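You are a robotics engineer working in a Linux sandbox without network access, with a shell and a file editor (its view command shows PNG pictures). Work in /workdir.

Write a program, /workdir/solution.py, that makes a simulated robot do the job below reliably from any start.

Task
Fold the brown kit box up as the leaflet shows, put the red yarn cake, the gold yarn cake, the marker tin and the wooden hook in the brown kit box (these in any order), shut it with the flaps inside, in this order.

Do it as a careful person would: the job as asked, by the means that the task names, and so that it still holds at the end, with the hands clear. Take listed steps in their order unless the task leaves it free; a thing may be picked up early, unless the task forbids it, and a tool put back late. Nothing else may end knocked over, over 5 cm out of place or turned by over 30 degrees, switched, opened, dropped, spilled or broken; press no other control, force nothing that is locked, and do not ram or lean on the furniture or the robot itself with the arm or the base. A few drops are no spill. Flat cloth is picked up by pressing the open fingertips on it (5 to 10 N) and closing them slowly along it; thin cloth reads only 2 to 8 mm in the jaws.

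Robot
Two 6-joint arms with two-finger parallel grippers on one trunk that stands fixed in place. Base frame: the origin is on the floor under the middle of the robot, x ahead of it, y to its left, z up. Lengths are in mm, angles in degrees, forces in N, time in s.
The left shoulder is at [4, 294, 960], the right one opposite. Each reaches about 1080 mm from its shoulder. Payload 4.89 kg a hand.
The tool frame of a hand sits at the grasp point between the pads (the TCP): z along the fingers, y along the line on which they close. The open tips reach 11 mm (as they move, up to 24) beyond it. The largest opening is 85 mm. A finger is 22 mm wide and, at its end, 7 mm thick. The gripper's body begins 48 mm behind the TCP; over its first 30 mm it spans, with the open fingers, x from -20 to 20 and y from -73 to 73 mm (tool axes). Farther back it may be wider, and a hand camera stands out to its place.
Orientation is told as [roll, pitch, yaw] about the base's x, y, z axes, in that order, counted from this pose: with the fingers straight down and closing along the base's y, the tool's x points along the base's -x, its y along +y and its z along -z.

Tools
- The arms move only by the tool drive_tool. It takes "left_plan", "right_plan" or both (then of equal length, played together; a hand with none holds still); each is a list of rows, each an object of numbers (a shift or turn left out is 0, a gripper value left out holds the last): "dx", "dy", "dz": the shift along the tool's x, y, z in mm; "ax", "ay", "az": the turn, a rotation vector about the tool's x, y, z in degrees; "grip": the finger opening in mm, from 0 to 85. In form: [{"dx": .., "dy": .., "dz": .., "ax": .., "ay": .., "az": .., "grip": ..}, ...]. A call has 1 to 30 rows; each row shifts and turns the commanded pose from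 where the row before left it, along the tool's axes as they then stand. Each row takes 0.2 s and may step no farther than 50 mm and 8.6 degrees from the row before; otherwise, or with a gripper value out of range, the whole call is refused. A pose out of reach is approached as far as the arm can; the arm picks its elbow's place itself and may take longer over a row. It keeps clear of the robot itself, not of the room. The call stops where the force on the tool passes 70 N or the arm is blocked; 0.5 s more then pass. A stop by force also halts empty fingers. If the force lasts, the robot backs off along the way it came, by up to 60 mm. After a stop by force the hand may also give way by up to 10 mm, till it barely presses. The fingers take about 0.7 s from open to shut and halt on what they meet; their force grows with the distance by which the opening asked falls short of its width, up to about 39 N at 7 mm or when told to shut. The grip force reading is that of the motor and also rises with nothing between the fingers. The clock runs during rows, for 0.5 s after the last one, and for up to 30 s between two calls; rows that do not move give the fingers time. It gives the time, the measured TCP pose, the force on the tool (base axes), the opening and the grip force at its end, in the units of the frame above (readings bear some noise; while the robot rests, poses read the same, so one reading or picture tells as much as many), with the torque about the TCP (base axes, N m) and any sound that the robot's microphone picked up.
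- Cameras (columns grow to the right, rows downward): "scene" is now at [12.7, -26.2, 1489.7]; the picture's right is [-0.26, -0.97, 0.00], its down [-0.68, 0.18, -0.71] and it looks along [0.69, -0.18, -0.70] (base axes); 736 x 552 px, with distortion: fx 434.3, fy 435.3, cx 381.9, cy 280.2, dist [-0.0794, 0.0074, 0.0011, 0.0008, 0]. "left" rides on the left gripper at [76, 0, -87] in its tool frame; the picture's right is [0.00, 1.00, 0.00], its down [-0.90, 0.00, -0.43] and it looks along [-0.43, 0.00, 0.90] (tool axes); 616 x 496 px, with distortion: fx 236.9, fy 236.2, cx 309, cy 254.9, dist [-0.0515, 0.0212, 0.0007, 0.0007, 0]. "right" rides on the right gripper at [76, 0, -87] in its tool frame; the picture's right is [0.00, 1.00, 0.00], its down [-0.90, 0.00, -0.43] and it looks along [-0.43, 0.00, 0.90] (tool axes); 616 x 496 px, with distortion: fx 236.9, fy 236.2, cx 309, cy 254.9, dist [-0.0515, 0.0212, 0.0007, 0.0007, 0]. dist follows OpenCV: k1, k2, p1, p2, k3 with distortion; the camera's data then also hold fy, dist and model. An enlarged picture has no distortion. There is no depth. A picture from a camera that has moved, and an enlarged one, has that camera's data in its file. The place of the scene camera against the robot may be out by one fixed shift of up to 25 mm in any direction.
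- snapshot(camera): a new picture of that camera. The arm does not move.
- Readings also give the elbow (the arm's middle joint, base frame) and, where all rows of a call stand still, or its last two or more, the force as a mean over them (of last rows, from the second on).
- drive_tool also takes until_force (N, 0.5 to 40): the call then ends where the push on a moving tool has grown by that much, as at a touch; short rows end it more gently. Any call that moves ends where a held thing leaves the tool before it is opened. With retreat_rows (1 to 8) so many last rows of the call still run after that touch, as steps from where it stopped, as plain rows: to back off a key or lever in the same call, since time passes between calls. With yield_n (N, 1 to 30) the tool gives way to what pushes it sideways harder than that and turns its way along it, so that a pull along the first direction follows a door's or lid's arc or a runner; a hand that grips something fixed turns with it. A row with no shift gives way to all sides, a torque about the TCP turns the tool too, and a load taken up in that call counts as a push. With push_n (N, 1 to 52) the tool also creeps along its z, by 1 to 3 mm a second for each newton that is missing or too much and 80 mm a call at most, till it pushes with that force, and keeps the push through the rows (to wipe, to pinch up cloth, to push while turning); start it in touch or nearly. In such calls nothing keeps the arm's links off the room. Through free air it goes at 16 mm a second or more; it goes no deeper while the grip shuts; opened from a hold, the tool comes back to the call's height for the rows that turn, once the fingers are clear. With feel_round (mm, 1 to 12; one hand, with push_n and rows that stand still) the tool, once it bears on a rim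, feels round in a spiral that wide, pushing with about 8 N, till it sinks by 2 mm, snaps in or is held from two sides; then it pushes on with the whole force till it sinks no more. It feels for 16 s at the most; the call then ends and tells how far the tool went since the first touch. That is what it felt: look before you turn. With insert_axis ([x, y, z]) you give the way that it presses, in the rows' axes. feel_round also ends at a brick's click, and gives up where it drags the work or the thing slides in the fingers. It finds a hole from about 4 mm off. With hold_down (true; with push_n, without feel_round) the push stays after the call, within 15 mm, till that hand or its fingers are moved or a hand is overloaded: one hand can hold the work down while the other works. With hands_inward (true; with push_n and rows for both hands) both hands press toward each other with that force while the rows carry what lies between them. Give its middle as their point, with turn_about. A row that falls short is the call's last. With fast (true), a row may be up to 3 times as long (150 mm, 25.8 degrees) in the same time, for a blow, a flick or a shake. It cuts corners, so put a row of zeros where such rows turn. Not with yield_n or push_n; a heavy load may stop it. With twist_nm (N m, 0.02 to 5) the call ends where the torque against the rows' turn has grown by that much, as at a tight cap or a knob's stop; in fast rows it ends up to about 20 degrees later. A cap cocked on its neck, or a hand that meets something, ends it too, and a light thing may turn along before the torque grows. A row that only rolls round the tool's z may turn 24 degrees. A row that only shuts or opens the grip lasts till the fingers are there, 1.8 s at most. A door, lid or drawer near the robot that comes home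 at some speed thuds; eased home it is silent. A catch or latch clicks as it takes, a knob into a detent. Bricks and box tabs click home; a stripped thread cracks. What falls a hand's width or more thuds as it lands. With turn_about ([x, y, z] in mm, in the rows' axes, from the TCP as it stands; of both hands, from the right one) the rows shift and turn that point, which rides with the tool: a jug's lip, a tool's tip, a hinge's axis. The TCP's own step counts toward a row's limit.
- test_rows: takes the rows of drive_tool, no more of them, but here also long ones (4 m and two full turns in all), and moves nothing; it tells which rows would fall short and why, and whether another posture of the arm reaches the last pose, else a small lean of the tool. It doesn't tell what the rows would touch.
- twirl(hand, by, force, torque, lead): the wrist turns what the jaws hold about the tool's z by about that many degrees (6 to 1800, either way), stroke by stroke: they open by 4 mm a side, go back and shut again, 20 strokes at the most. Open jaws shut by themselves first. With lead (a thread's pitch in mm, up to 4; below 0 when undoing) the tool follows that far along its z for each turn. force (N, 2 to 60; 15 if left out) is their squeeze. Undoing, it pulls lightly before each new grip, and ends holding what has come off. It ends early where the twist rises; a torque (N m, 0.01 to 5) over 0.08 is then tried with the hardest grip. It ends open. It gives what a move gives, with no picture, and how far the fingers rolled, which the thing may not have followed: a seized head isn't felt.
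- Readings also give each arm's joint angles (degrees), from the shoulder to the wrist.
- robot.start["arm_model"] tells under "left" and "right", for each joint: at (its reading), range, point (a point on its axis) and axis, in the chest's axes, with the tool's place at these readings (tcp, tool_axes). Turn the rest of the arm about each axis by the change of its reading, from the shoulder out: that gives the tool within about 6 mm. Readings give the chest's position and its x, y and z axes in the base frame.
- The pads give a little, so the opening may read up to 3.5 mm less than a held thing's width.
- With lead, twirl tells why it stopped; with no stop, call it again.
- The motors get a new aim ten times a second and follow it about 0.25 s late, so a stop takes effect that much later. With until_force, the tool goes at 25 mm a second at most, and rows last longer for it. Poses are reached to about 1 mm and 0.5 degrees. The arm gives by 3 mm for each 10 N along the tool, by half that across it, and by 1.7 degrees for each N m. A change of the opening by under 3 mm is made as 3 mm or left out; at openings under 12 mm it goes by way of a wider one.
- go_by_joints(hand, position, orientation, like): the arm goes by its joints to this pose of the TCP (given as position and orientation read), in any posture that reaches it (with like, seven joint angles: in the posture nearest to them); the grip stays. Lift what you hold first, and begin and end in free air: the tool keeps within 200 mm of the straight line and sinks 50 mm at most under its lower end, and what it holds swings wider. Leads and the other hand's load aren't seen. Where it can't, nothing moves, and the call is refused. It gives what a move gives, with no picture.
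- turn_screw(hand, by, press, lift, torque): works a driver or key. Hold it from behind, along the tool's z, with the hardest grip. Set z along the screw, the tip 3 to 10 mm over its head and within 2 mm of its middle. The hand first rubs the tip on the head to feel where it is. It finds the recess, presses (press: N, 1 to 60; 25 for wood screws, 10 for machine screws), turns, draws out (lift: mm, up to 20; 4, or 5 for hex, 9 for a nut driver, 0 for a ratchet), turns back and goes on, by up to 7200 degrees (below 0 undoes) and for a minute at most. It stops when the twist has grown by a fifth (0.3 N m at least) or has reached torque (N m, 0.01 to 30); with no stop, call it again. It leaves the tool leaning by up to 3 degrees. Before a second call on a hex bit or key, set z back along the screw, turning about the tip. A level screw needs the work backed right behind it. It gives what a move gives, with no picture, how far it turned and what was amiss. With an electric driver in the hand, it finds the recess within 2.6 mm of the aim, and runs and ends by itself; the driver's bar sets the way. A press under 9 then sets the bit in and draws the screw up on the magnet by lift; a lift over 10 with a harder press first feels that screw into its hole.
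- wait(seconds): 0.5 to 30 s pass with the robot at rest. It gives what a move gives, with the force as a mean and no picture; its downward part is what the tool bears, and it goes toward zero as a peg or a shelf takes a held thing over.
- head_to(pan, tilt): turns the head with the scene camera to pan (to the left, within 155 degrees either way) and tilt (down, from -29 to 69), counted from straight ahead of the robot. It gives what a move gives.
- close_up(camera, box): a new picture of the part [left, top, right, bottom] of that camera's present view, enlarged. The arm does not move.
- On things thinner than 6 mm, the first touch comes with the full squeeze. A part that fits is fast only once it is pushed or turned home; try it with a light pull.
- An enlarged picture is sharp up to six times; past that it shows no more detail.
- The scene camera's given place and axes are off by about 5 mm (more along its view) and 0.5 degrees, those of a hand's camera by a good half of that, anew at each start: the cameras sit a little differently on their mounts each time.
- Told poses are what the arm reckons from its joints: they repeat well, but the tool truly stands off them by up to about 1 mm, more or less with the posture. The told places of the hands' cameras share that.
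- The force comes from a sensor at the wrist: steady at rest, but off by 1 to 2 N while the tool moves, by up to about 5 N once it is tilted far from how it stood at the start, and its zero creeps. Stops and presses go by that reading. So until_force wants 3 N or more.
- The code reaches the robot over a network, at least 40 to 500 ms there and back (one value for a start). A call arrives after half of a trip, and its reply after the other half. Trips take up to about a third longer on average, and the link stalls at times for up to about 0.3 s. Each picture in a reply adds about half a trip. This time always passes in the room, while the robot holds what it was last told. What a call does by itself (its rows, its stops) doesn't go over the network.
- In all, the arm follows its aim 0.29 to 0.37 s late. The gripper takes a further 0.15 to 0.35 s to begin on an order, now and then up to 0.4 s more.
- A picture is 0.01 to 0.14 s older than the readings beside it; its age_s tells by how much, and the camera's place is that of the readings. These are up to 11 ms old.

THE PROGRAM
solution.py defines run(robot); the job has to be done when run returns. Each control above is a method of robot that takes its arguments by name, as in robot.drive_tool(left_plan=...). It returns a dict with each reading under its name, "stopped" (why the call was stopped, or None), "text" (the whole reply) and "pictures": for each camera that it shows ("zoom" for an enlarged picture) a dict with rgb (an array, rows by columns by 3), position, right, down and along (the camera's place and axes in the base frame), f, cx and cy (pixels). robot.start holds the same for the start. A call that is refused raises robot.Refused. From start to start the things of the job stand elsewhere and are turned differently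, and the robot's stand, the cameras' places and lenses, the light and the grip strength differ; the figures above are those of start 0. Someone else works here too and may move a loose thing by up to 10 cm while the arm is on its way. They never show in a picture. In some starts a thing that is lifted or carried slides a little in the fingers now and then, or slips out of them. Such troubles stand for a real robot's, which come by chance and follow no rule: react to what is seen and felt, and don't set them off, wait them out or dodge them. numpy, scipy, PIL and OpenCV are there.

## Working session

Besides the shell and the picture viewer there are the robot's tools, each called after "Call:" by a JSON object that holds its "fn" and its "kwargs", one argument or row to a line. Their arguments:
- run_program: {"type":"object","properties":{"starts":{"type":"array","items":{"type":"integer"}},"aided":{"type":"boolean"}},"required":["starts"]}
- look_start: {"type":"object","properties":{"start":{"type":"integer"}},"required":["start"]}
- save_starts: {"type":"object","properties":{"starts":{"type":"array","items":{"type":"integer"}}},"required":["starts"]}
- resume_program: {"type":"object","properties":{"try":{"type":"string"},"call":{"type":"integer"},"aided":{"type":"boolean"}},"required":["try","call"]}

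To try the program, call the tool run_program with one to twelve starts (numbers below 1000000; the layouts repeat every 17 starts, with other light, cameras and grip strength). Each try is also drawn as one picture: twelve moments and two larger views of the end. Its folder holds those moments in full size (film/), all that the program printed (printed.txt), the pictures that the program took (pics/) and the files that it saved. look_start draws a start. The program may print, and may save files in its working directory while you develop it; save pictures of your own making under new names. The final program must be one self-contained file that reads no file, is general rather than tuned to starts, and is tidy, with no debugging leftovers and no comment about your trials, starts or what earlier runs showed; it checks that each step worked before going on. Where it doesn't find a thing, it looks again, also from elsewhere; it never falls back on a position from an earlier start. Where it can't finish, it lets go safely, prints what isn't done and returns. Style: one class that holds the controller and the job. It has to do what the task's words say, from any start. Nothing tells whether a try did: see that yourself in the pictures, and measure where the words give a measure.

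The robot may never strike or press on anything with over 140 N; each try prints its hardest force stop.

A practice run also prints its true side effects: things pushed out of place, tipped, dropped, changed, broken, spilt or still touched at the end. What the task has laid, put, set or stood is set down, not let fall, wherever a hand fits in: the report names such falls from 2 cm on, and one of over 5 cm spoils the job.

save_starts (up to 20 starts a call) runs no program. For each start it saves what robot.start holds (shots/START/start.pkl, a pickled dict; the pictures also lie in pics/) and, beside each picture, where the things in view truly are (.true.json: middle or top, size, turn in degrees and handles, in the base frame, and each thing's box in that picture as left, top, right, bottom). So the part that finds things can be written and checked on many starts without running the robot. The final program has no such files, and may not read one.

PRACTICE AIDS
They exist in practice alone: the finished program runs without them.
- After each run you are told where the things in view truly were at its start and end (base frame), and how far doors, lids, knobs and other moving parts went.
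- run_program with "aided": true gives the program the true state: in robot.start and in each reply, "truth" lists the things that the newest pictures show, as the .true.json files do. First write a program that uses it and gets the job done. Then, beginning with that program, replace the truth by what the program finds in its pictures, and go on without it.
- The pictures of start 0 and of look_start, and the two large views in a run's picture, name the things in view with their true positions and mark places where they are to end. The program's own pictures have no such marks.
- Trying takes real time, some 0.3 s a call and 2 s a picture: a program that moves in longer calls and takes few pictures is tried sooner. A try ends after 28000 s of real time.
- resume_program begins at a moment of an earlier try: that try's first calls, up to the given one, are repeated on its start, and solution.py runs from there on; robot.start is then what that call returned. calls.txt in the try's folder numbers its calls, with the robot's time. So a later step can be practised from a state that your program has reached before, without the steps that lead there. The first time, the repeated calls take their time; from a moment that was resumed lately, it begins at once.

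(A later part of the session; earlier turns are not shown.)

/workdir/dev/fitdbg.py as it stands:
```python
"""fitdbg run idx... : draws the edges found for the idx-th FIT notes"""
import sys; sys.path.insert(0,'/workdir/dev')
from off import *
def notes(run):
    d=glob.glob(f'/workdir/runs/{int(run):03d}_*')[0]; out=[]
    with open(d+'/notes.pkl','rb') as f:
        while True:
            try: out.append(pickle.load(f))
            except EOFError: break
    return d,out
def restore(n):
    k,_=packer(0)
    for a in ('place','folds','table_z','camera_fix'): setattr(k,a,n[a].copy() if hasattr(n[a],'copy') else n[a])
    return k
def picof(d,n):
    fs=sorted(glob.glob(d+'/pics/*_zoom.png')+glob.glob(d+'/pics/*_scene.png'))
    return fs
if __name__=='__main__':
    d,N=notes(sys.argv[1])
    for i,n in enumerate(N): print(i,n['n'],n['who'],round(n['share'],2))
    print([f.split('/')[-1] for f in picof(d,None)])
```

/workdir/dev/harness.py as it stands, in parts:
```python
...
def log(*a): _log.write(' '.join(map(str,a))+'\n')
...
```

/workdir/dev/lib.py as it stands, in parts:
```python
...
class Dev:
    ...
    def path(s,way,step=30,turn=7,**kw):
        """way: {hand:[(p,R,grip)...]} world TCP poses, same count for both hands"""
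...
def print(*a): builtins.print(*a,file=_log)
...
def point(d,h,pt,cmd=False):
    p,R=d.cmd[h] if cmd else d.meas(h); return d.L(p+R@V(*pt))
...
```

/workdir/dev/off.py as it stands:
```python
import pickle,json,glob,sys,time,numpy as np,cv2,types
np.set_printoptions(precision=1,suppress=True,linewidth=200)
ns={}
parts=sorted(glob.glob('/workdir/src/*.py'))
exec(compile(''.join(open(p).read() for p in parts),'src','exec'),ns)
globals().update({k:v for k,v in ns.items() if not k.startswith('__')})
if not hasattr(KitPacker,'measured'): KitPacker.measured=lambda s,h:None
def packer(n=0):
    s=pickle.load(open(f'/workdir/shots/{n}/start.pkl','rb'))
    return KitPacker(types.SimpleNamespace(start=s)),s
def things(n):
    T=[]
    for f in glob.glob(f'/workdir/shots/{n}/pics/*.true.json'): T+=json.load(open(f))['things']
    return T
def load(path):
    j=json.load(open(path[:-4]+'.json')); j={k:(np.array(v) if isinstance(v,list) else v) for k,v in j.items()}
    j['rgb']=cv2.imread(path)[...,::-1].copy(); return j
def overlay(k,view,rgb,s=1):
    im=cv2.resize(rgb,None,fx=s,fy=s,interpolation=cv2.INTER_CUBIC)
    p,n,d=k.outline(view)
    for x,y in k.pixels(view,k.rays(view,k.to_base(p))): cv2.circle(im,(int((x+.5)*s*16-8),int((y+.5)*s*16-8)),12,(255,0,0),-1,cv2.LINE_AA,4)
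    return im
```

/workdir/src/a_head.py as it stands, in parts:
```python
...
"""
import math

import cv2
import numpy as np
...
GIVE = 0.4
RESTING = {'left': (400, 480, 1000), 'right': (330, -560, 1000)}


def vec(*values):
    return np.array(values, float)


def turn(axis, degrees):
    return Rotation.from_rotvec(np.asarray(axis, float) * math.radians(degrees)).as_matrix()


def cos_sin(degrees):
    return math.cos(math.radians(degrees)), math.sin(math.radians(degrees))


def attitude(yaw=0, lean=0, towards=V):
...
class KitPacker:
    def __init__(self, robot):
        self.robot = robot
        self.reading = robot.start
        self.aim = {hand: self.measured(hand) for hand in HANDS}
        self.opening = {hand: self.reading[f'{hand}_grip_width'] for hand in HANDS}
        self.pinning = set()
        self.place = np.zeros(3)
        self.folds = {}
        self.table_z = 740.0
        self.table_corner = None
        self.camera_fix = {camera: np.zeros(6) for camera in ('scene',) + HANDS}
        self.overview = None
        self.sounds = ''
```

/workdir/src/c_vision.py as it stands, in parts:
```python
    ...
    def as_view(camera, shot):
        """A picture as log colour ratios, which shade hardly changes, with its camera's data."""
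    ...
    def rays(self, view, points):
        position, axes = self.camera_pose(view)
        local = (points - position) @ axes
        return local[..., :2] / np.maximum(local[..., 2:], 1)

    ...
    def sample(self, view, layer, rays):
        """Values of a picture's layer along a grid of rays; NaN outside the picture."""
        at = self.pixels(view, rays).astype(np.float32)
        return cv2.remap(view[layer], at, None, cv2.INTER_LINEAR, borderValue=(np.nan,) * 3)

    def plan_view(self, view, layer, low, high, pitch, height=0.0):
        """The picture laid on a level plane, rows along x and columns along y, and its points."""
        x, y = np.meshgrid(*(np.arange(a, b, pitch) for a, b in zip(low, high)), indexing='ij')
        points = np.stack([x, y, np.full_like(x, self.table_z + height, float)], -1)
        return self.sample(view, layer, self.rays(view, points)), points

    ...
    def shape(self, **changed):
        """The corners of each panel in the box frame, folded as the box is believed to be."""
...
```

```bash
cd /workdir; ./lg | head -150
```

```text
== lock_front call 127 t=271 LS=82 LF=90 LB=93 RS=81 RF=92 RB=91
 FIT 0.76 place[667.4 106.6 1.1] moved[0.4 0. 0.2] err[1.4 -1.4 0.1]
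133 touch_down<raise_front R[-1.7 -204.8 1.7] F[0.6 -0.3 0.2] g40 STOP touch
134 raise_front<lock_front R[-0.4 -200.2 1.6] F[0.1 -1.1 1.8] g40
137 raise_front<lock_front R[-1.5 -192.8 13.9] F[0.3 -7.9 1.5] g40
138 raise_front<lock_front R[1.2 -193.5 14.5] F[1. -11.1 1.8] g40
144 raise_front<lock_front R[1. -96.5 103.5] F[1.2 -1.6 0.7] g40 FW=79
145 raise_front<lock_front R[0.8 -150.3 109.2] F[0.6 0.6 0.3] g40 IW=1 WT=1 FW=36
149 roll_front<lock_front R[0.4 -91.1 89.6] F[0.2 -1.6 0.4] IW=4 WT=5 FW=84
150 roll_front<lock_front R[0.8 -39.5 64.6] F[0.7 -2.4 8.1] IW=15 WT=58 FW=92 RF=106 LF=107
151 roll_front<lock_front R[0.4 -46. 64.] F[0.5 -0.3 5.5] g14 WT=59
152 roll_front<lock_front R[0.5 -52.5 63.7] F[0.6 -0.4 4.6] g27 RS=82
153 roll_front<lock_front R[0.4 -58.5 63.4] F[0. 0. 5.4] g40 WT=61
154 roll_front<lock_front R[0.5 -57.1 25.3] F[-0.4 2.4 6.8] g42 WT=99 IW=39 FW=91 RF=93 LF=93 LS=92 RS=92
155 roll_front<lock_front R[0. -60.8 23.5] F[0.4 1.5 3.6] g33 IW=44
156 roll_front<lock_front R[-0.7 -63.6 21.5] F[-0.7 5.4 0.1] g24 IW=55 RF=91 LF=91
157 roll_front<lock_front R[-0.6 -66.1 21.5] F[0.9 7.6 0.5] g21 WT=97 IW=62 FW=89 RF=90 LF=90
158 roll_front<lock_front R[-0.7 -67.3 21.6] F[0.3 12.2 2.] g20 WT=92 IW=69
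159 roll_front<lock_front R[-0.2 -65.7 22.] F[0.3 1.3 2.3] g28 IW=60
160 roll_front<lock_front R[0.2 -65.2 8.8] F[1. 2.2 2.3] g28 IW=63 WT=96 LS=90 RS=90
161 roll_front<lock_front R[0.1 -66.1 8.8] F[1.1 7.9 0.5] g22 IW=79 WT=86
162 roll_front<lock_front R[0.2 -68.8 9.2] F[0.5 4.3 1.6] g16 IW=97 WT=74 LS=88 RS=88
163 roll_front<lock_front R[0.2 -72.5 9.8] F[-0.4 0.6 1.5] g9 IW=109 WT=71
164 roll_front<lock_front R[0. -72.1 8.4] F[0.5 -0. 0.2] g30 IW=102 WT=77
168 touch_down<roll_front R[0.7 -73.8 54.8] F[0.5 0.1 0.7] STOP touch HEARD click, click WT=81 IW=98
169 push<roll_front R[0.6 -73.8 54.2] F[-0.5 -1.1 9.5]
170 push<roll_front R[0.6 -72.6 53.7] F[-4.7 -1.4 28.7] WT=86 IW=93 FW=90
 FIT 0.74 place[666.4 106.1 0.9] moved[-1.1 -0.6 -0.2] err[0.4 -1.9 -0.1]
== crease_lid call 172 t=362 LS=88 LF=90 LB=93 RS=88 RF=90 RB=91 IW=93 WT=86 FW=90
178 touch_down<pin R[-0.2 169.1 9.1] F[0.7 0.1 0.6] STOP touch
179 push<pin R[-0.1 169.1 8.3] F[-2.1 -3.5 34.6]
 FIT 0.64 place[665.7 106.9 1.] moved[-0.6 0.9 0.1] err[-0.3 -1.1 -0.]
184 break_crease<fold_up L[-0.4 326.9 -3.1] F[-0.1 0.4 0.6]
185 push<break_crease L[-0.2 326.3 -3.] F[-0.1 15.6 0.7]
186 push<break_crease L[-0.2 320.4 19.3] F[-0.5 12.3 2.1] FL=31
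187 break_crease<fold_up L[-0.1 300.1 36.8] F[-0.8 5.3 2.8] FL=69
188 break_crease<fold_up L[-0.5 329.3 60.1] F[-0.2 0. -0.3] FL=32
192 bend<fold_up L[-0.3 271.9 31.3] F[0.2 4.2 0.1] FL=113
194 bend<fold_up L[0.1 310.4 22.8] F[-0.2 -0.1 0.5] FL=63
 FIT 0.62 place[665.7 106.7 0.9] moved[-0. -0.3 -0.] err[-0.3 -1.3 -0.1]
200 break_crease<fold_up L[-148.4 215.3 -3.5] F[-0.4 -0.4 -0.1]
201 push<break_crease L[-146.5 215.4 -3.7] F[-12.7 0.8 2.]
202 push<break_crease L[-141. 215.4 18.1] F[-8.4 0.2 -1.3] LW=30
203 break_crease<fold_up L[-120.1 215.3 37.3] F[-3.4 0.9 -1.7] LW=69
204 break_crease<fold_up L[-148.9 215.1 61.3] F[0.2 -0. -0.6] LW=33
208 bend<fold_up L[-70.9 215. 7.7] F[-2.7 1.1 4.5] LW=172
210 bend<fold_up L[-132.6 214.9 23.6] F[-0. -0.4 0.3] LW=99
 FIT 0.65 place[665.6 106.7 1.2] moved[-0. 0.1 0.2] err[-0.4 -2.3 0.2]
216 touch_down<break_crease L[153.4 214.2 1.7] F[-0.1 0.5 2.3] STOP touch
217 break_crease<fold_up L[150.6 214.7 1.7] F[0.9 -0.1 3.5]
218 push<break_crease L[146.6 215.2 1.6] F[12.1 -0.6 1.4]
219 push<break_crease L[140.6 215.3 23.3] F[8.4 1.8 0.3] RW=31
220 break_crease<fold_up L[121.8 215.5 41.1] F[5.4 0.5 3.3] RW=66
221 break_crease<fold_up L[148.8 215.8 60.7] F[-0.5 0.4 0.6] RW=31
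225 bend<fold_up L[70.8 215. 8.1] F[0.4 0.1 3.8] RW=172
227 bend<fold_up L[132.3 215.5 24.] F[-0.5 0.1 0.1] RW=99
== raise_lid call 228 t=483 LS=88 LF=90 LB=93 RS=88 RF=90 RB=91 IW=93 WT=86 FW=90 FL=63 LW=99 RW=99
232 touch_down<pin R[-0.9 -10.1 8.2] F[0.6 0.3 1.2] STOP touch
233 push<pin R[-0.9 -10.1 7.8] F[-1.8 -0.8 20.9]
 FIT 0.81 place[665.5 106.7 1.3] moved[-0.1 -0. 0.2] err[-0.5 -1.3 0.3]
238 raise_lid L[1.1 261.5 -21.] F[-0.6 -0.2 1.8]
239 raise_lid L[0.9 54.4 152.2] F[-0.9 1.4 1.] LID=18 BW=90
241 raise_lid L[0.4 328.6 73.2] F[-1.1 -0.4 1.4] BW=42 LID=6
 FIT 0.90 place[665.8 106.3 1.3] moved[0.2 -0.4 -0.] err[-0.2 -1.7 0.3]
== shut_lid call 244 t=527 LS=88 LF=90 LB=93 RS=88 RF=90 RB=91 IW=93 WT=86 FW=90 FL=63 LW=99 RW=99 LID=6 BW=42
 FIT 0.90 place[665.8 106.2 1.3] moved[0. -0.1 -0.] err[-0.2 -1.8 0.3]
249 touch_down<pin R[0.2 -82.2 47.4] F[0.3 -0.1 1.3] STOP touch
250 push<pin R[0.8 -82.4 45.6] F[1.4 -2.5 13.4]
 FIT 0.88 place[665.7 106.7 1.3] moved[-0. 0.5 0.1] err[-0.3 -2.3 0.3]
255 shut_lid L[-0.2 50.5 74.8] F[-0.8 4.2 6.2] g78 LID=54 BW=91
256 shut_lid L[0.1 50.1 64.9] F[-0.3 3.5 6.6] g78 LID=61 RB=92
257 shut_lid R[-1.3 -90.7 29.4] F[0.2 0.7 0.] STOP stopped in row 1 (left hand): the held thing left the tool; the comman
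258 shut_lid R[-0.3 -90. 45.9] F[0.5 -0.2 -0.2]
259 shut_lid R[-0.3 -119.6 56.5] F[0.6 0.8 -0.3]
262 shut_lid R[-0.3 -95. 80.] F[0.6 -0.2 0.6]
263 shut_lid R[0.2 -87.2 72.3] F[-0. -1.4 0.4] FL=77 RB=91
264 shut_lid R[0.2 -79.2 65.4] F[0.6 -2.2 1.1] FL=91
265 shut_lid R[0. -71.9 60.4] F[-0.1 -2.3 0.9] FL=101
266 shut_lid L[-0.1 47.4 61.4] F[-0.2 1.8 5.3] g77 FL=104 LID=66
267 shut_lid L[-0.3 45.8 58.5] F[-0.9 1.5 4.7] g77 LID=72
268 shut_lid L[-0.2 44.8 56.] F[-1.1 2.5 5.7] g78 LID=77
269 shut_lid R[-0.5 -82.8 62.1] F[0.5 0.5 -0.1] STOP stopped in row 1 (left hand): the held thing left the tool; the comman FL=96 LID=79 BW=89
270 shut_lid R[-0.4 -83.1 62.2] F[0.2 0.8 0.]
271 shut_lid R[0. -141. 108.8] F[0.4 -0.2 -0.2] LID=81 BW=87 FL=94
272 shut_lid L[-0.1 42.4 51.6] F[-1.8 0.7 3.4] g77 LID=87 LB=89 FL=91
273 shut_lid L[0.1 42.1 48.] F[-1. -0.5 3.] g77 LID=92 FL=88
275 shut_lid L[0.2 45.6 50.8] F[-0.9 -0.3 0.4] g76
276 shut_lid L[-0. 61.9 81.7] F[-0.8 -0.3 -0.4] g76
 FIT 0.68 place[665.9 100.2 0.8] moved[0.2 -6.5 -0.5] err[-0.1 -1.8 -0.2]
== <lambda> call 279 t=590 LS=88 LF=90 LB=89 RS=88 RF=90 RB=91 IW=93 WT=86 FW=90 FL=88 LW=99 RW=99 LID=92 BW=87
```

```bash
cd /workdir
d=runs/044_start1; ./sheet $(ls $d/pics/*zoom.png | tail -5 | sed -n '1p;2p;4p;5p')
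```

```text
(no output)
```

View /workdir/pics/sheet.png

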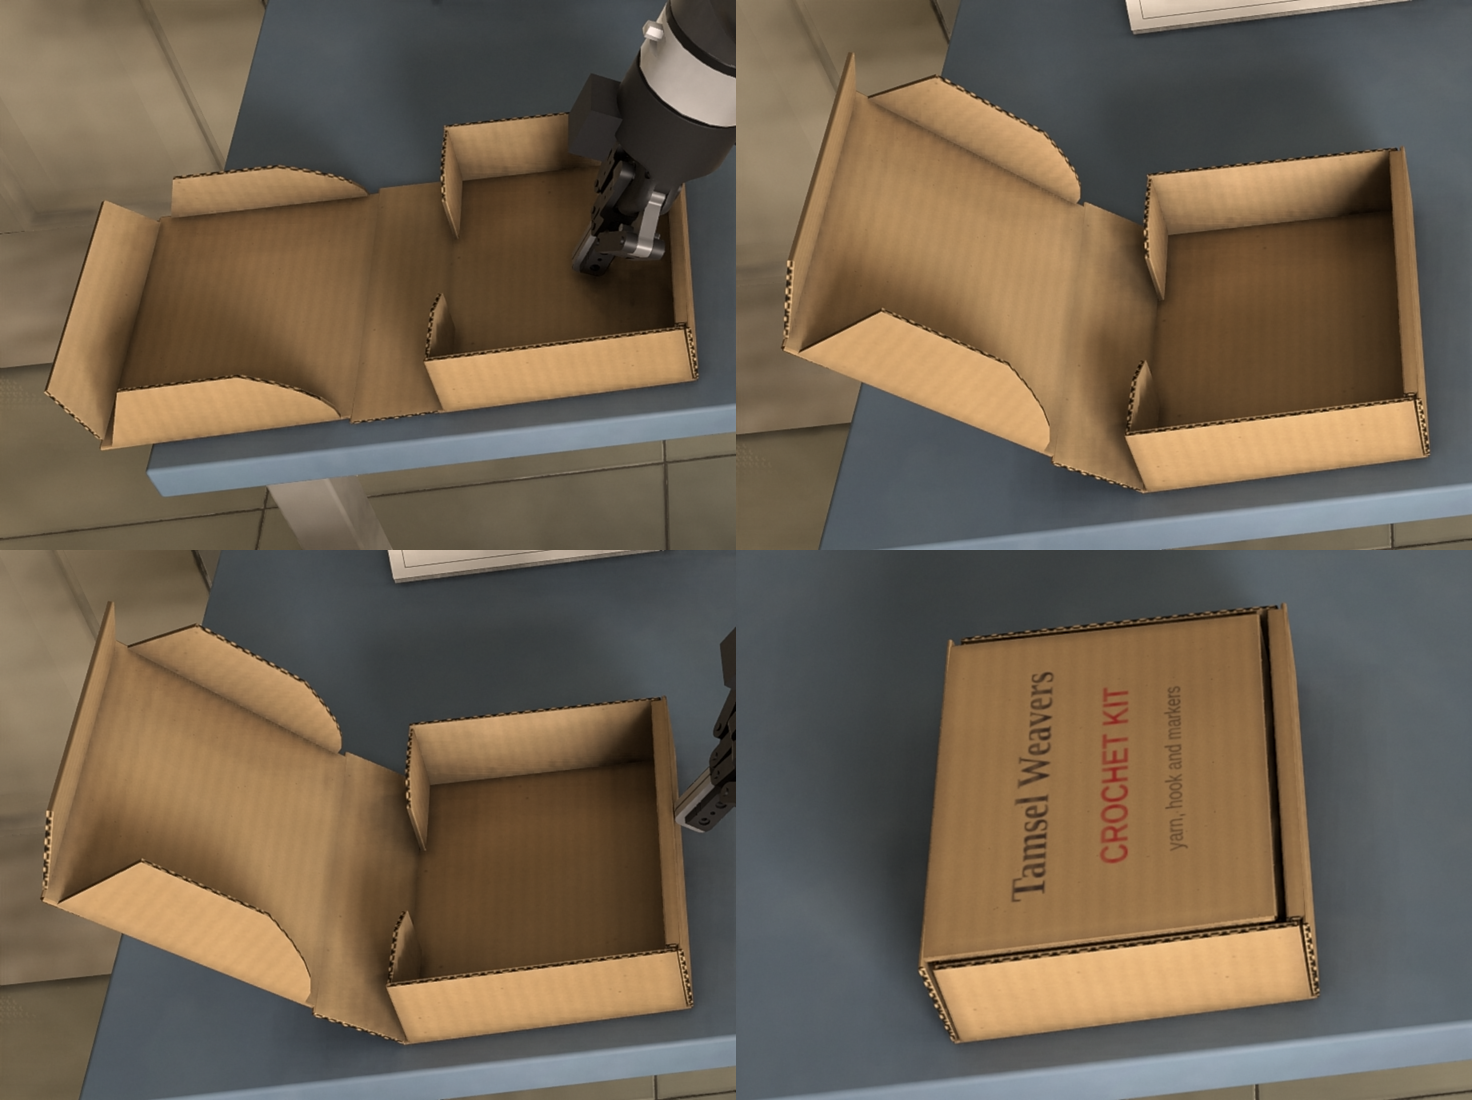

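```bash
cd /workdir; ls pics start0 start0/pics; python3 - <<'E'
import cv2,glob
print([f for f in glob.glob('/workdir/runs/00[2-4]*/*.png')])
E
```

```text
pics:
blank.png
grip.png
items.png
leafs.png
sheet.png
sheet0.png
sheet1.png
sheet2.png
tops.png

start0:
pics

start0/pics:
000_left.json
000_left.png
000_right.json
000_right.png
000_scene.json
000_scene.png
['/workdir/runs/004_start14/g3.png', '/workdir/runs/004_start14/g0.png', '/workdir/runs/004_start14/b2.png', '/workdir/runs/004_start14/b0.png', '/workdir/runs/004_start14/g2.png', '/workdir/runs/004_start14/g1.png', '/workdir/runs/004_start14/b1.png', '/workdir/runs/004_start14/film.png', '/workdir/runs/002_start1/leaf2.png', '/workdir/runs/002_start1/leaf.png', '/workdir/runs/002_start1/leaf1.png', '/workdir/runs/002_start1/blank.png', '/workdir/runs/002_start1/leaf0.png', '/workdir/runs/002_start1/leaf3.png', '/workdir/runs/002_start1/film.png', '/workdir/runs/003_start6/r.png', '/workdir/runs/003_start6/a.png', '/workdir/runs/003_start6/l.png', '/workdir/runs/003_start6/film.png']
```

View /workdir/pics/items.png

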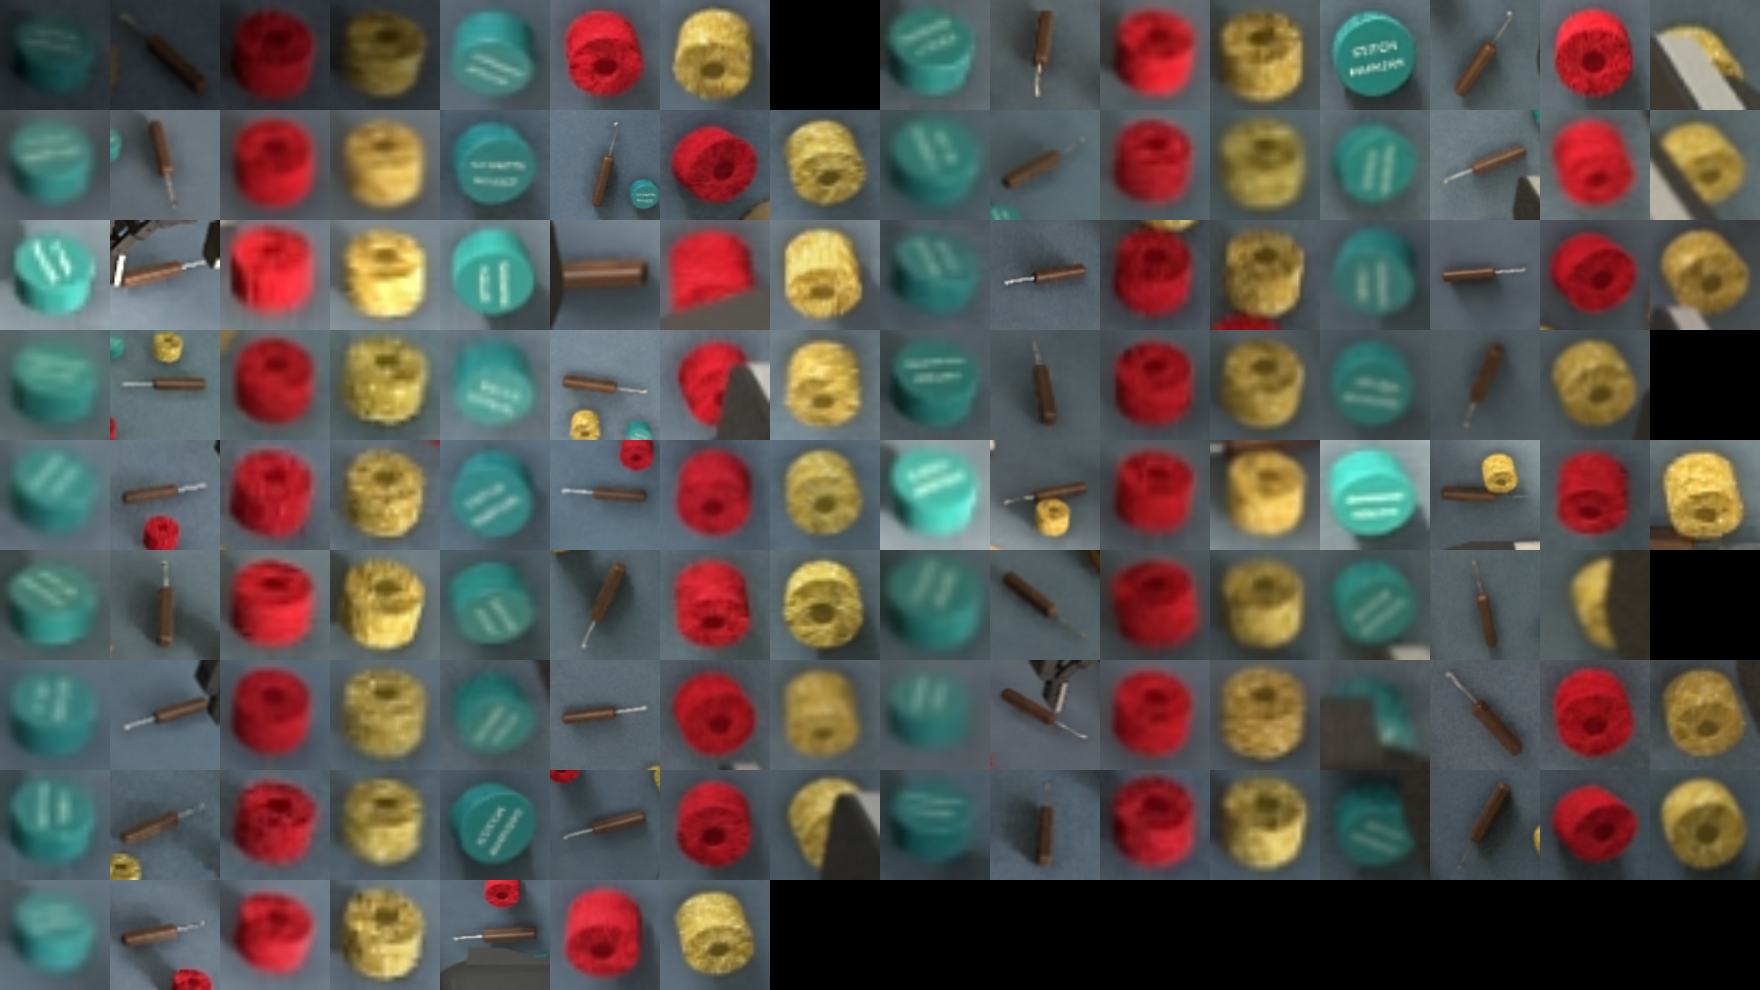

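```bash
cd /workdir; cat > /tmp/r.py <<'E'
import sys; sys.path.insert(0,'dev')
from off import *
for n in range(17):
    T=things(n)
    its={(t['name'],tuple(t['centre']),t.get('yaw')) for t in T if not t['name'].startswith('brown')}
    print(n,' | '.join(f"{a[:9]} {c[0]:.0f},{c[1]:.0f}"+(f' y{y:.0f}' if 'hook' in a else '') for a,c,y in sorted(its)))
print([t for t in things(1) if 'hook' in t['name']][0])
E
python3 /tmp/r.py
```

```text
0 marker ti 850,-469 | wooden ho 761,-231 y21 | yarn cake 643,-374 | yarn cake 705,-465
1 crown ban 686,-695 | marker ti 761,-300 | wooden ho 714,-360 y170 | yarn cake 667,-223 | yarn cake 881,-308
2 marker ti 687,-291 | wooden ho 708,-481 y-87 | yarn cake 820,-305 | yarn cake 998,-277
3 marker ti 892,-308 | wooden ho 786,-367 y80 | yarn cake 694,-236 | yarn cake 868,-400
4 marker ti 617,-505 | wooden ho 807,-528 y-95 | yarn cake 656,-395 | yarn cake 715,-472
5 crown ban 686,-645 | marker ti 921,-228 | wooden ho 754,-342 y-19 | yarn cake 637,-393 | yarn cake 938,-336
6 crown ban 686,-745 | marker ti 777,-304 | wooden ho 745,-465 y100 | yarn cake 612,-308 | yarn cake 903,-375
7 crown ban 736,-695 | marker ti 674,-322 | tall spik 887,-705 | tall spik 887,-653 | wooden ho 903,-430 y-71 | yarn cake 777,-493 | yarn cake 807,-337
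8 marker ti 886,-425 | wooden ho 805,-506 y-83 | yarn cake 690,-488 | yarn cake 699,-349
9 crown ban 686,-645 | marker ti 637,-366 | tall spik 837,-603 | wooden ho 847,-337 y157 | yarn cake 713,-415 | yarn cake 812,-242
10 marker ti 633,-292 | wooden ho 724,-377 y-65 | yarn cake 804,-201 | yarn cake 874,-339
11 crown ban 736,-695 | marker ti 876,-491 | wooden ho 711,-445 y95 | yarn cake 719,-202 | yarn cake 793,-227
12 crown ban 736,-695 | marker ti 662,-424 | wooden ho 894,-479 y-16 | yarn cake 670,-338 | yarn cake 779,-251
13 marker ti 618,-437 | wooden ho 845,-463 y87 | yarn cake 784,-448 | yarn cake 792,-590
14 crown ban 686,-695 | marker ti 693,-400 | wooden ho 654,-506 y-166 | yarn cake 791,-392 | yarn cake 915,-256
15 marker ti 1004,-301 | wooden ho 722,-495 y-149 | yarn cake 649,-360 | yarn cake 752,-289
16 crown ban 686,-695 | marker ti 821,-371 | tall spik 837,-705 | tall spik 837,-653 | tall spik 889,-653 | wooden ho 701,-500 y-27 | yarn cake 693,-281 | yarn cake 715,-404
{'name': 'wooden hook', 'centre': [714.0, -360.0, 748.0], 'size': [137.0, 16.0, 17.0], 'yaw': 170.0, 'tilt': 0, 'foot_top_z': [740.0, 757.0], 'box': [435, 311, 449, 349]}
```

```bash
cd /workdir; cat > /tmp/r.py <<'E'
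import sys; sys.path.insert(0,'dev')
from off import *
np.set_printoptions(precision=2)
rows={}
for n in range(17):
    k,s=packer(n)
    for cam in ('scene','right'):
        v=k.as_view(cam,s['pictures'][cam]); L=v['logs']; ch=np.stack([L[...,0]-L[...,1],L[...,2]-L[...,1],L[...,1]],-1)
        T=json.load(open(f'shots/{n}/pics/000_{cam}.true.json'))['things']
        for t in T:
            if t['name'] not in('yarn cake','marker tin','wooden hook','brown kit box'): continue
            l,tp,r,b=t['box']
            if min(l,tp)<10 or r>L.shape[1]-10 or b>L.shape[0]-10: continue
            big=ch[tp-8:b+8,l-8:r+8].reshape(-1,3); edge=np.concatenate([ch[tp-8,l-8:r+8],ch[b+8,l-8:r+8],ch[tp-8:b+8,l-8],ch[tp-8:b+8,r+8]])
            tab=np.median(edge,0); d=ch[tp:b,l:r].reshape(-1,3)-tab; m=np.linalg.norm(d[:,:2],axis=1); sel=d[m>0.6*np.percentile(m,92)]
            c=np.median(sel,0); name=t['name']
            if name=='yarn cake': name='red' if c[0]>0.9 else 'gold'
            rows.setdefault(name,[]).append((n,cam,c,tab))
for name,r in rows.items():
    print(name); print('  ',' '.join(f"{n}{cam[0]}:{c[0]:.2f},{c[1]:.2f},{c[2]:.1f}" for n,cam,c,t in r))
print(' '.join(f"{n}{cam[0]}:{t[0]:.2f},{t[1]:.2f}" for n,cam,c,t in rows['marker tin']))
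E
python3 /tmp/r.py
```

```text
Traceback (most recent call last):
  File "/tmp/r.py", line 12, in <module>
    l,tp,r,b=t['box']
             ~^^^^^^^
KeyError: 'box'
```

```bash
cd /workdir; sed -i "s/if t\['name'\] not in(/if 'box' not in t or t['name'] not in(/" /tmp/r.py; python3 /tmp/r.py
```

```text
brown kit box
   0s:0.01,-0.03,-0.0 0r:0.01,-0.02,-0.0 1s:0.02,-0.03,-0.0 1r:0.01,-0.03,-0.0 2s:0.02,-0.04,0.0 2r:-0.13,0.24,-0.2 3s:0.04,-0.09,0.1 3r:0.15,-0.28,0.1 4s:0.04,-0.07,0.1 4r:-0.17,0.30,-0.8 5s:0.01,-0.03,-0.0 5r:0.01,-0.03,-0.0 6s:0.01,-0.02,-0.0 6r:0.00,-0.03,0.0 7s:0.01,-0.02,-0.0 8s:0.01,-0.02,-0.0 8r:-0.12,0.20,-0.2 9s:0.01,-0.02,-0.0 10s:0.00,-0.01,0.0 11s:0.01,-0.03,0.0 12s:0.00,-0.02,-0.0 13s:0.01,-0.03,0.1 13r:0.17,-0.31,0.1 14s:0.01,-0.03,-0.0 14r:0.00,-0.02,-0.0 15s:0.00,-0.02,-0.0 15r:0.01,-0.03,-0.0 16s:0.02,-0.05,-0.1
red
   0s:2.03,0.23,-1.4 0r:1.82,0.19,-1.1 1s:1.86,0.20,-1.3 1r:1.89,0.22,-1.3 2s:1.67,0.12,-1.1 2r:1.73,0.20,-1.0 3s:1.82,0.16,-1.4 3r:1.79,0.19,-1.2 4s:1.79,0.19,-1.2 4r:1.82,0.19,-1.2 5s:1.71,0.15,-1.2 5r:1.76,0.17,-1.1 6s:1.87,0.20,-1.4 6r:1.88,0.20,-1.3 7s:1.76,0.16,-1.2 7r:1.88,0.20,-1.3 8s:1.73,0.16,-1.3 8r:1.75,0.16,-1.1 9s:1.80,0.17,-1.2 9r:1.85,0.19,-1.3 10s:1.78,0.17,-1.2 10r:1.79,0.19,-1.1 11s:1.90,0.24,-1.3 11r:1.91,0.24,-1.3 12s:1.87,0.20,-1.3 13s:1.89,0.20,-1.3 13r:1.87,0.20,-1.2 14s:1.85,0.19,-1.3 15s:1.85,0.18,-1.3 15r:1.94,0.23,-1.3 16s:1.78,0.18,-1.2 16r:1.92,0.23,-1.3
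gold
   0s:0.30,-0.85,0.2 0r:0.29,-0.81,0.3 1s:0.28,-0.73,0.4 1r:0.28,-0.75,0.4 2s:0.27,-0.73,0.3 2r:0.26,-0.73,0.3 3s:0.29,-0.76,0.3 3r:0.29,-0.76,0.3 4s:0.29,-0.77,0.2 4r:0.28,-0.77,0.3 5s:0.28,-0.77,0.2 5r:0.30,-0.80,0.2 6s:0.29,-0.73,0.2 6r:0.29,-0.75,0.2 7s:0.29,-0.72,0.3 7r:0.28,-0.69,0.4 8s:0.28,-0.74,0.2 8r:0.29,-0.75,0.4 9s:0.29,-0.76,0.3 9r:0.23,-0.54,0.4 10s:0.29,-0.73,0.3 10r:0.27,-0.72,0.3 11s:0.30,-0.78,0.2 11r:0.28,-0.77,0.3 12s:0.29,-0.77,0.2 12r:0.29,-0.76,0.3 13s:0.29,-0.73,0.4 13r:0.28,-0.76,0.4 14s:0.30,-0.74,0.2 14r:0.27,-0.64,0.5 15s:0.30,-0.76,0.2 15r:0.29,-0.76,0.3 16s:0.30,-0.75,0.2 16r:0.30,-0.80,0.3
marker tin
   0s:-0.72,-0.10,0.2 0r:-0.68,-0.10,0.3 1s:-0.62,-0.09,0.3 1r:-0.61,-0.12,0.2 2s:-0.65,-0.11,0.1 2r:-0.76,-0.12,0.1 3s:-0.63,-0.09,0.1 3r:-0.70,-0.09,0.1 4s:-0.58,-0.13,0.1 4r:-0.61,-0.13,0.2 5s:-0.66,-0.09,0.2 5r:-0.71,-0.09,0.3 6s:-0.59,-0.10,0.1 6r:-0.66,-0.09,0.1 7s:-0.61,-0.11,0.2 7r:-0.72,-0.13,0.2 8s:-0.61,-0.10,0.2 9s:-0.65,-0.13,0.2 9r:-0.84,-0.13,0.1 10s:-0.59,-0.11,0.2 10r:-0.69,-0.11,0.2 11s:-0.64,-0.08,0.2 11r:-0.60,-0.11,0.2 12s:-0.65,-0.12,0.1 12r:-0.64,-0.12,0.2 13s:-0.70,-0.11,0.2 13r:-0.75,-0.11,0.2 14s:-0.63,-0.10,0.2 14r:-0.63,-0.11,0.2 15s:-0.62,-0.10,0.1 15r:-0.53,-0.08,0.0 16s:-0.67,-0.10,0.0 16r:-0.73,-0.06,0.5
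wooden hook
   0s:0.46,-0.36,-0.7 1s:0.38,-0.31,-0.6 1r:0.45,-0.37,-0.5 2s:0.37,-0.26,-0.2 2r:0.40,-0.30,-0.0 3s:0.38,-0.28,-0.5 3r:0.41,-0.32,-0.5 4s:0.35,-0.24,-0.4 4r:0.38,-0.27,-0.5 5s:0.38,-0.33,-0.5 5r:0.43,-0.37,-0.5 6s:0.39,-0.28,-0.5 6r:0.38,-0.27,-0.5 7s:0.37,-0.27,-0.4 7r:0.39,-0.28,-0.3 8s:0.36,-0.26,-0.4 8r:0.38,-0.28,-0.3 9s:0.39,-0.32,-0.5 9r:0.45,-0.38,-0.5 10s:0.39,-0.30,-0.4 10r:0.35,-0.25,-0.3 11s:0.38,-0.27,-0.4 11r:0.37,-0.29,-0.4 12s:0.39,-0.31,-0.6 12r:0.41,-0.32,-0.6 13s:0.37,-0.34,-0.2 13r:0.39,-0.34,-0.3 14s:0.39,-0.33,-0.8 14r:0.41,-0.34,-0.6 15s:0.39,-0.31,-0.7 15r:0.42,-0.33,-0.6 16s:0.40,-0.34,-0.7 16r:0.46,-0.41,-0.6
0s:-0.13,0.09 0r:-0.14,0.09 1s:-0.08,0.05 1r:-0.17,0.10 2s:-0.09,0.03 2r:-0.10,0.05 3s:-0.16,0.01 3r:-0.12,0.06 4s:-0.13,0.09 4r:-0.18,0.12 5s:-0.13,0.02 5r:-0.17,0.04 6s:-0.17,0.10 6r:-0.12,0.06 7s:-0.17,0.09 7r:-0.17,0.10 8s:-0.13,0.09 9s:-0.10,0.04 9r:-0.14,0.05 10s:-0.18,0.05 10r:-0.13,0.03 11s:-0.12,0.07 11r:-0.10,0.07 12s:-0.12,0.05 12r:-0.12,0.05 13s:-0.07,0.02 13r:-0.09,0.01 14s:-0.14,0.04 14r:-0.13,0.02 15s:-0.08,0.06 15r:-0.08,0.04 16s:-0.16,0.10 16r:-0.13,0.01
```

```bash
cd /workdir; python3 - <<'E'
s=open('src/a_head.py').read()
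s=s.replace("import math\n","import math\nfrom collections import namedtuple\n")
s=s.replace('''RESTING = {'left': (400, 480, 1000), 'right': (330, -560, 1000)}
''','''RESTING = {'left': (400, 480, 1000), 'right': (330, -560, 1000)}
RIGHT_ARM_BASE, UPRIGHT_REACH = (60, -420), 870

# tint: log(red/green) and log(blue/green), less the table's. length: of the part that is gripped.
# hold: the fingertips' height over its foot. slot, yaw: where it goes in the box, and how the hand stands.
Item = namedtuple('Item', 'tint length width height hold slot yaw')
ITEMS = {
    'marker tin': Item((-0.65, -0.10), 42, 42, 19, 4, (0, -24), 90),
    'red yarn cake': Item((1.82, 0.19), 47, 47, 32, 12, (-52, -14), 0),
    'gold yarn cake': Item((0.29, -0.76), 47, 47, 32, 12, (52, -14), 0),
    'wooden hook': Item((0.40, -0.31), 85, 16, 16, 2.5, (0, 38), 0),
}
HOOK_SHANK = 52
OTHER_TINTS = {'table': (0, 0), 'card': (0.46, -0.60), 'shaded card': (0.58, -0.85)}
''')
s=s.replace("        self.sounds = ''\n","        self.sounds = ''\n        self.packed = []\n")
open('src/a_head.py','w').write(s)
open('src/e_pack.py','w').write('''
    # ---------------------------------------------------------------- the things in the pictures

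    def colour_map(self, view, low, high, height):
        """A plan of part of the table with the name of the nearest known colour at each point."""
        all_tints = (view['logs'][::4, ::4, ::2] - view['logs'][::4, ::4, 1:2]).reshape(-1, 2)
        warmth = all_tints @ (1, -1)
        table = np.median(all_tints[warmth < np.percentile(warmth, 30)], 0)
        table = np.median(all_tints[np.linalg.norm(all_tints - table, axis=1) < 0.15], 0)
        logs, points = self.plan_view(view, 'logs', low, high, 1, height)
        tints = np.nan_to_num(cv2.GaussianBlur(logs[..., ::2] - logs[..., 1:2], (0, 0), 1.2) - table)
        known = {**OTHER_TINTS, **{name: item.tint for name, item in ITEMS.items()}}
        nearest = np.argmin([np.linalg.norm(tints - tint, axis=2) for tint in known.values()], 0)
        return np.array(list(known))[nearest], points

    def spot(self, view, name, low, high, near):
        """The middle and the heading of a thing that has this one's colour and size, or None."""
        item = ITEMS[name]
        colours, points = self.colour_map(view, low, high, item.height / 2)
        mask = cv2.morphologyEx((colours == name).astype(np.uint8), cv2.MORPH_CLOSE, np.ones((3, 3)))
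        mask = cv2.morphologyEx(mask, cv2.MORPH_OPEN, np.ones((5, 5)))
        found = []
        for contour in cv2.findContours(mask, cv2.RETR_EXTERNAL, cv2.CHAIN_APPROX_NONE)[0]:
            moments = cv2.moments(cv2.convexHull(contour))
            middle = points[0, 0] + vec(moments['m01'], moments['m10'], 0) / max(moments['m00'], 1)
            sight = middle - view['position']
            smear = item.height * math.hypot(*sight[:2]) / abs(sight[2])
            width, length = sorted(cv2.minAreaRect(contour)[1])
            if (0.75 * item.width - 2 < width < 1.15 * item.width + smear / 2
                    and 0.8 * item.length < length < 1.15 * item.length + 1.2 * smear
                    and cv2.contourArea(contour) > 0.6 * width * length):
                found.append((middle, math.degrees(math.atan2(2 * moments['mu11'], moments['mu02'] - moments['mu20'])) / 2))
        return min(found, key=lambda thing: np.linalg.norm(thing[0][:2] - near), default=None)

    def shank_side(self, view, middle, heading):
        """+1 if the hook's shank leaves its handle along the heading, -1 if at the other end."""
        along, across = turn(Z, heading)[:, :2].T
        strength = {}
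        for side in (1, -1):
            reach = side * (ITEMS['wooden hook'].length / 2 + np.arange(8, HOOK_SHANK - 10))
            grid = middle + reach[:, None, None] * along + np.arange(-11, 12)[:, None] * across
            green = self.sample(view, 'logs', self.rays(view, grid))[..., 1]
            ridge = green[:, 4:-4] - (green[:, :-8] + green[:, 8:]) / 2
            strength[side] = np.median(np.abs(np.nan_to_num(ridge)).max(1))
        return max(strength, key=strength.get)
''')
E
cat > /tmp/r.py <<'E'
import sys; sys.path.insert(0,'dev')
from off import *
for n in range(17):
    k,s=packer(n); T=things(n); o=f'{n}'
    for cam in ('scene','right'):
        v=k.as_view(cam,s['pictures'][cam]); o+='\n   '+cam
        for name in ITEMS:
            t0=time.time(); r=k.spot(v,name,(540,-800),(1120,-100),vec(668,-200)); dt=time.time()-t0
            if r is None: o+=f' {name[:4]}:-'; continue
            c=[t for t in T if t['name'][-4:]==name[-4:]]
            p=r[0].copy()
            if 'hook' in name:
                sd=k.shank_side(v,*r); p+=sd*26*turn(Z,r[1])[:,0]
            t=min(c,key=lambda t:np.linalg.norm(p-t['centre'])); o+=f" {name[:4]}:{(p-t['centre'])[:2].round()}"
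            if 'hook' in name: o+=f" {(r[1]+(sd<0)*180-t['yaw']+180)%360-180:.0f}"
    print(o.replace('\n',' ').replace('. ',' ').replace('.]',']'))
print(dt)
E
python3 /tmp/r.py
```

```text
0    scene mark:[  8 -15] red :[  5 -11] gold:[  6 -13] wood:[  9 -10] -1    right mark:[-8 -2] red :[-2 -2] gold:[-3 -1] wood:-
1    scene mark:[-3  9] red :[-1 10] gold:[-0  8] wood:[-2  8] -0    right mark:[-1  2] red :[-1  5] gold:[2 3] wood:[-1  0] 1
2    scene mark:[ 6 12] red :[15 13] gold:[10 13] wood:[ 9 16] 4    right mark:[6 3] red :[-0  3] gold:[11  4] wood:-
3    scene mark:[ 18 -13] red :[ 18 -12] gold:[ 20 -13] wood:-    right mark:[ 3 -4] red :[ -0 -10] gold:[ 4 -3] wood:-
4    scene mark:[ -1 -10] red :[ 1 -9] gold:[-0 -9] wood:-    right mark:[-0 -0] red :[1 1] gold:[0 1] wood:[  76 -207] -87
5    scene mark:[19 -6] red :[21 -8] gold:[17 -9] wood:[19 -9] 0    right mark:[-1 -3] red :[ 2 -3] gold:[ 2 -3] wood:[ 2 -4] 1
6    scene mark:[26  7] red :[21  7] gold:[32  5] wood:[26  1] 0    right mark:[ 0 -2] red :[ 2 -1] gold:[ 1 -2] wood:[-1 -2] -0
7    scene mark:[25 -6] red :[28 -9] gold:[29 -7] wood:[30 -7] 3    right mark:[3 5] red :[3 1] gold:- wood:-
8    scene mark:[ 18 -15] red :[ 13 -14] gold:[ 16 -11] wood:-    right mark:- red :[-4  4] gold:[-2  3] wood:-
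9    scene mark:[-3  2] red :[-2  2] gold:[-0  6] wood:[-0  5] 0    right mark:[-5 -1] red :[-3 -3] gold:- wood:[-2 -2] 1
10    scene mark:[-14   1] red :[-16   1] gold:[-16   1] wood:[-14   1] 1    right mark:[-1  2] red :[-0  1] gold:[-3  5] wood:-
11    scene mark:[ 6 20] red :[ 5 19] gold:[ 4 21] wood:-    right mark:[1 2] red :[4 0] gold:[3 1] wood:[4 2] -0
12    scene mark:[12 -1] red :[12 -2] gold:[13 -1] wood:[14 -1] -1    right mark:[-4  3] red :- gold:[-3  4] wood:[-4  3] 1
13    scene mark:[31  5] red :[34  4] gold:[36  5] wood:-    right mark:[9 2] red :[ 9 -0] gold:[13  0] wood:[-67 128] -57
14    scene mark:[ 7 11] red :[ 8 15] gold:[ 9 13] wood:[10  9] -1    right mark:[ 3 -3] red :- gold:- wood:[ 2 -3] -0
15    scene mark:[-14  18] red :[-7 15] gold:[-8 16] wood:-    right mark:- red :[-1 -3] gold:[-1 -3] wood:[-3 -3] -1
16    scene mark:[2 8] red :[ 1 10] gold:[0 7] wood:[0 8] -0    right mark:[-5 -3] red :[-5  1] gold:[-5 -1] wood:[-6 -1] 0
0.14448094367980957
```

```bash
cd /workdir; cat > /tmp/r2.py <<'E'
import sys; sys.path.insert(0,'dev')
from off import *
COL={'table':(60,60,90),'card':(200,160,90),'shaded card':(140,100,40),'marker tin':(0,200,200),'red yarn cake':(255,0,0),'gold yarn cake':(255,255,0),'wooden hook':(255,0,255)}
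def paint(c):
    im=np.zeros(c.shape+(3,),np.uint8)
    for a,b in COL.items(): im[c==a]=b
    return im
if __name__=='__main__':
  ims=[]
  for n,cam in ((3,'scene'),(4,'scene'),(8,'scene'),(11,'scene'),(13,'scene'),(15,'scene'),(3,'right'),(4,'right'),(7,'right'),(8,'right'),(10,'right'),(13,'right')):
    k,s=packer(n); t=[t for t in things(n) if 'hook' in t['name']][0]; c=vec(*t['centre'][:2])
    v=k.as_view(cam,s['pictures'][cam]); m,_=k.colour_map(v,c-110,c+110,8); lg,_=k.plan_view(v,'logs',c-110,c+110,1,8)
    ims.append(np.vstack([np.clip(np.exp(np.nan_to_num(lg))*1.3,0,255).astype(np.uint8),paint(m)]))
  cv2.imwrite('pics/sheet.png',np.vstack([np.hstack(ims[:6]),np.hstack(ims[6:])])[...,::-1])
E
python3 /tmp/r2.py
```

```text
(no output)
```

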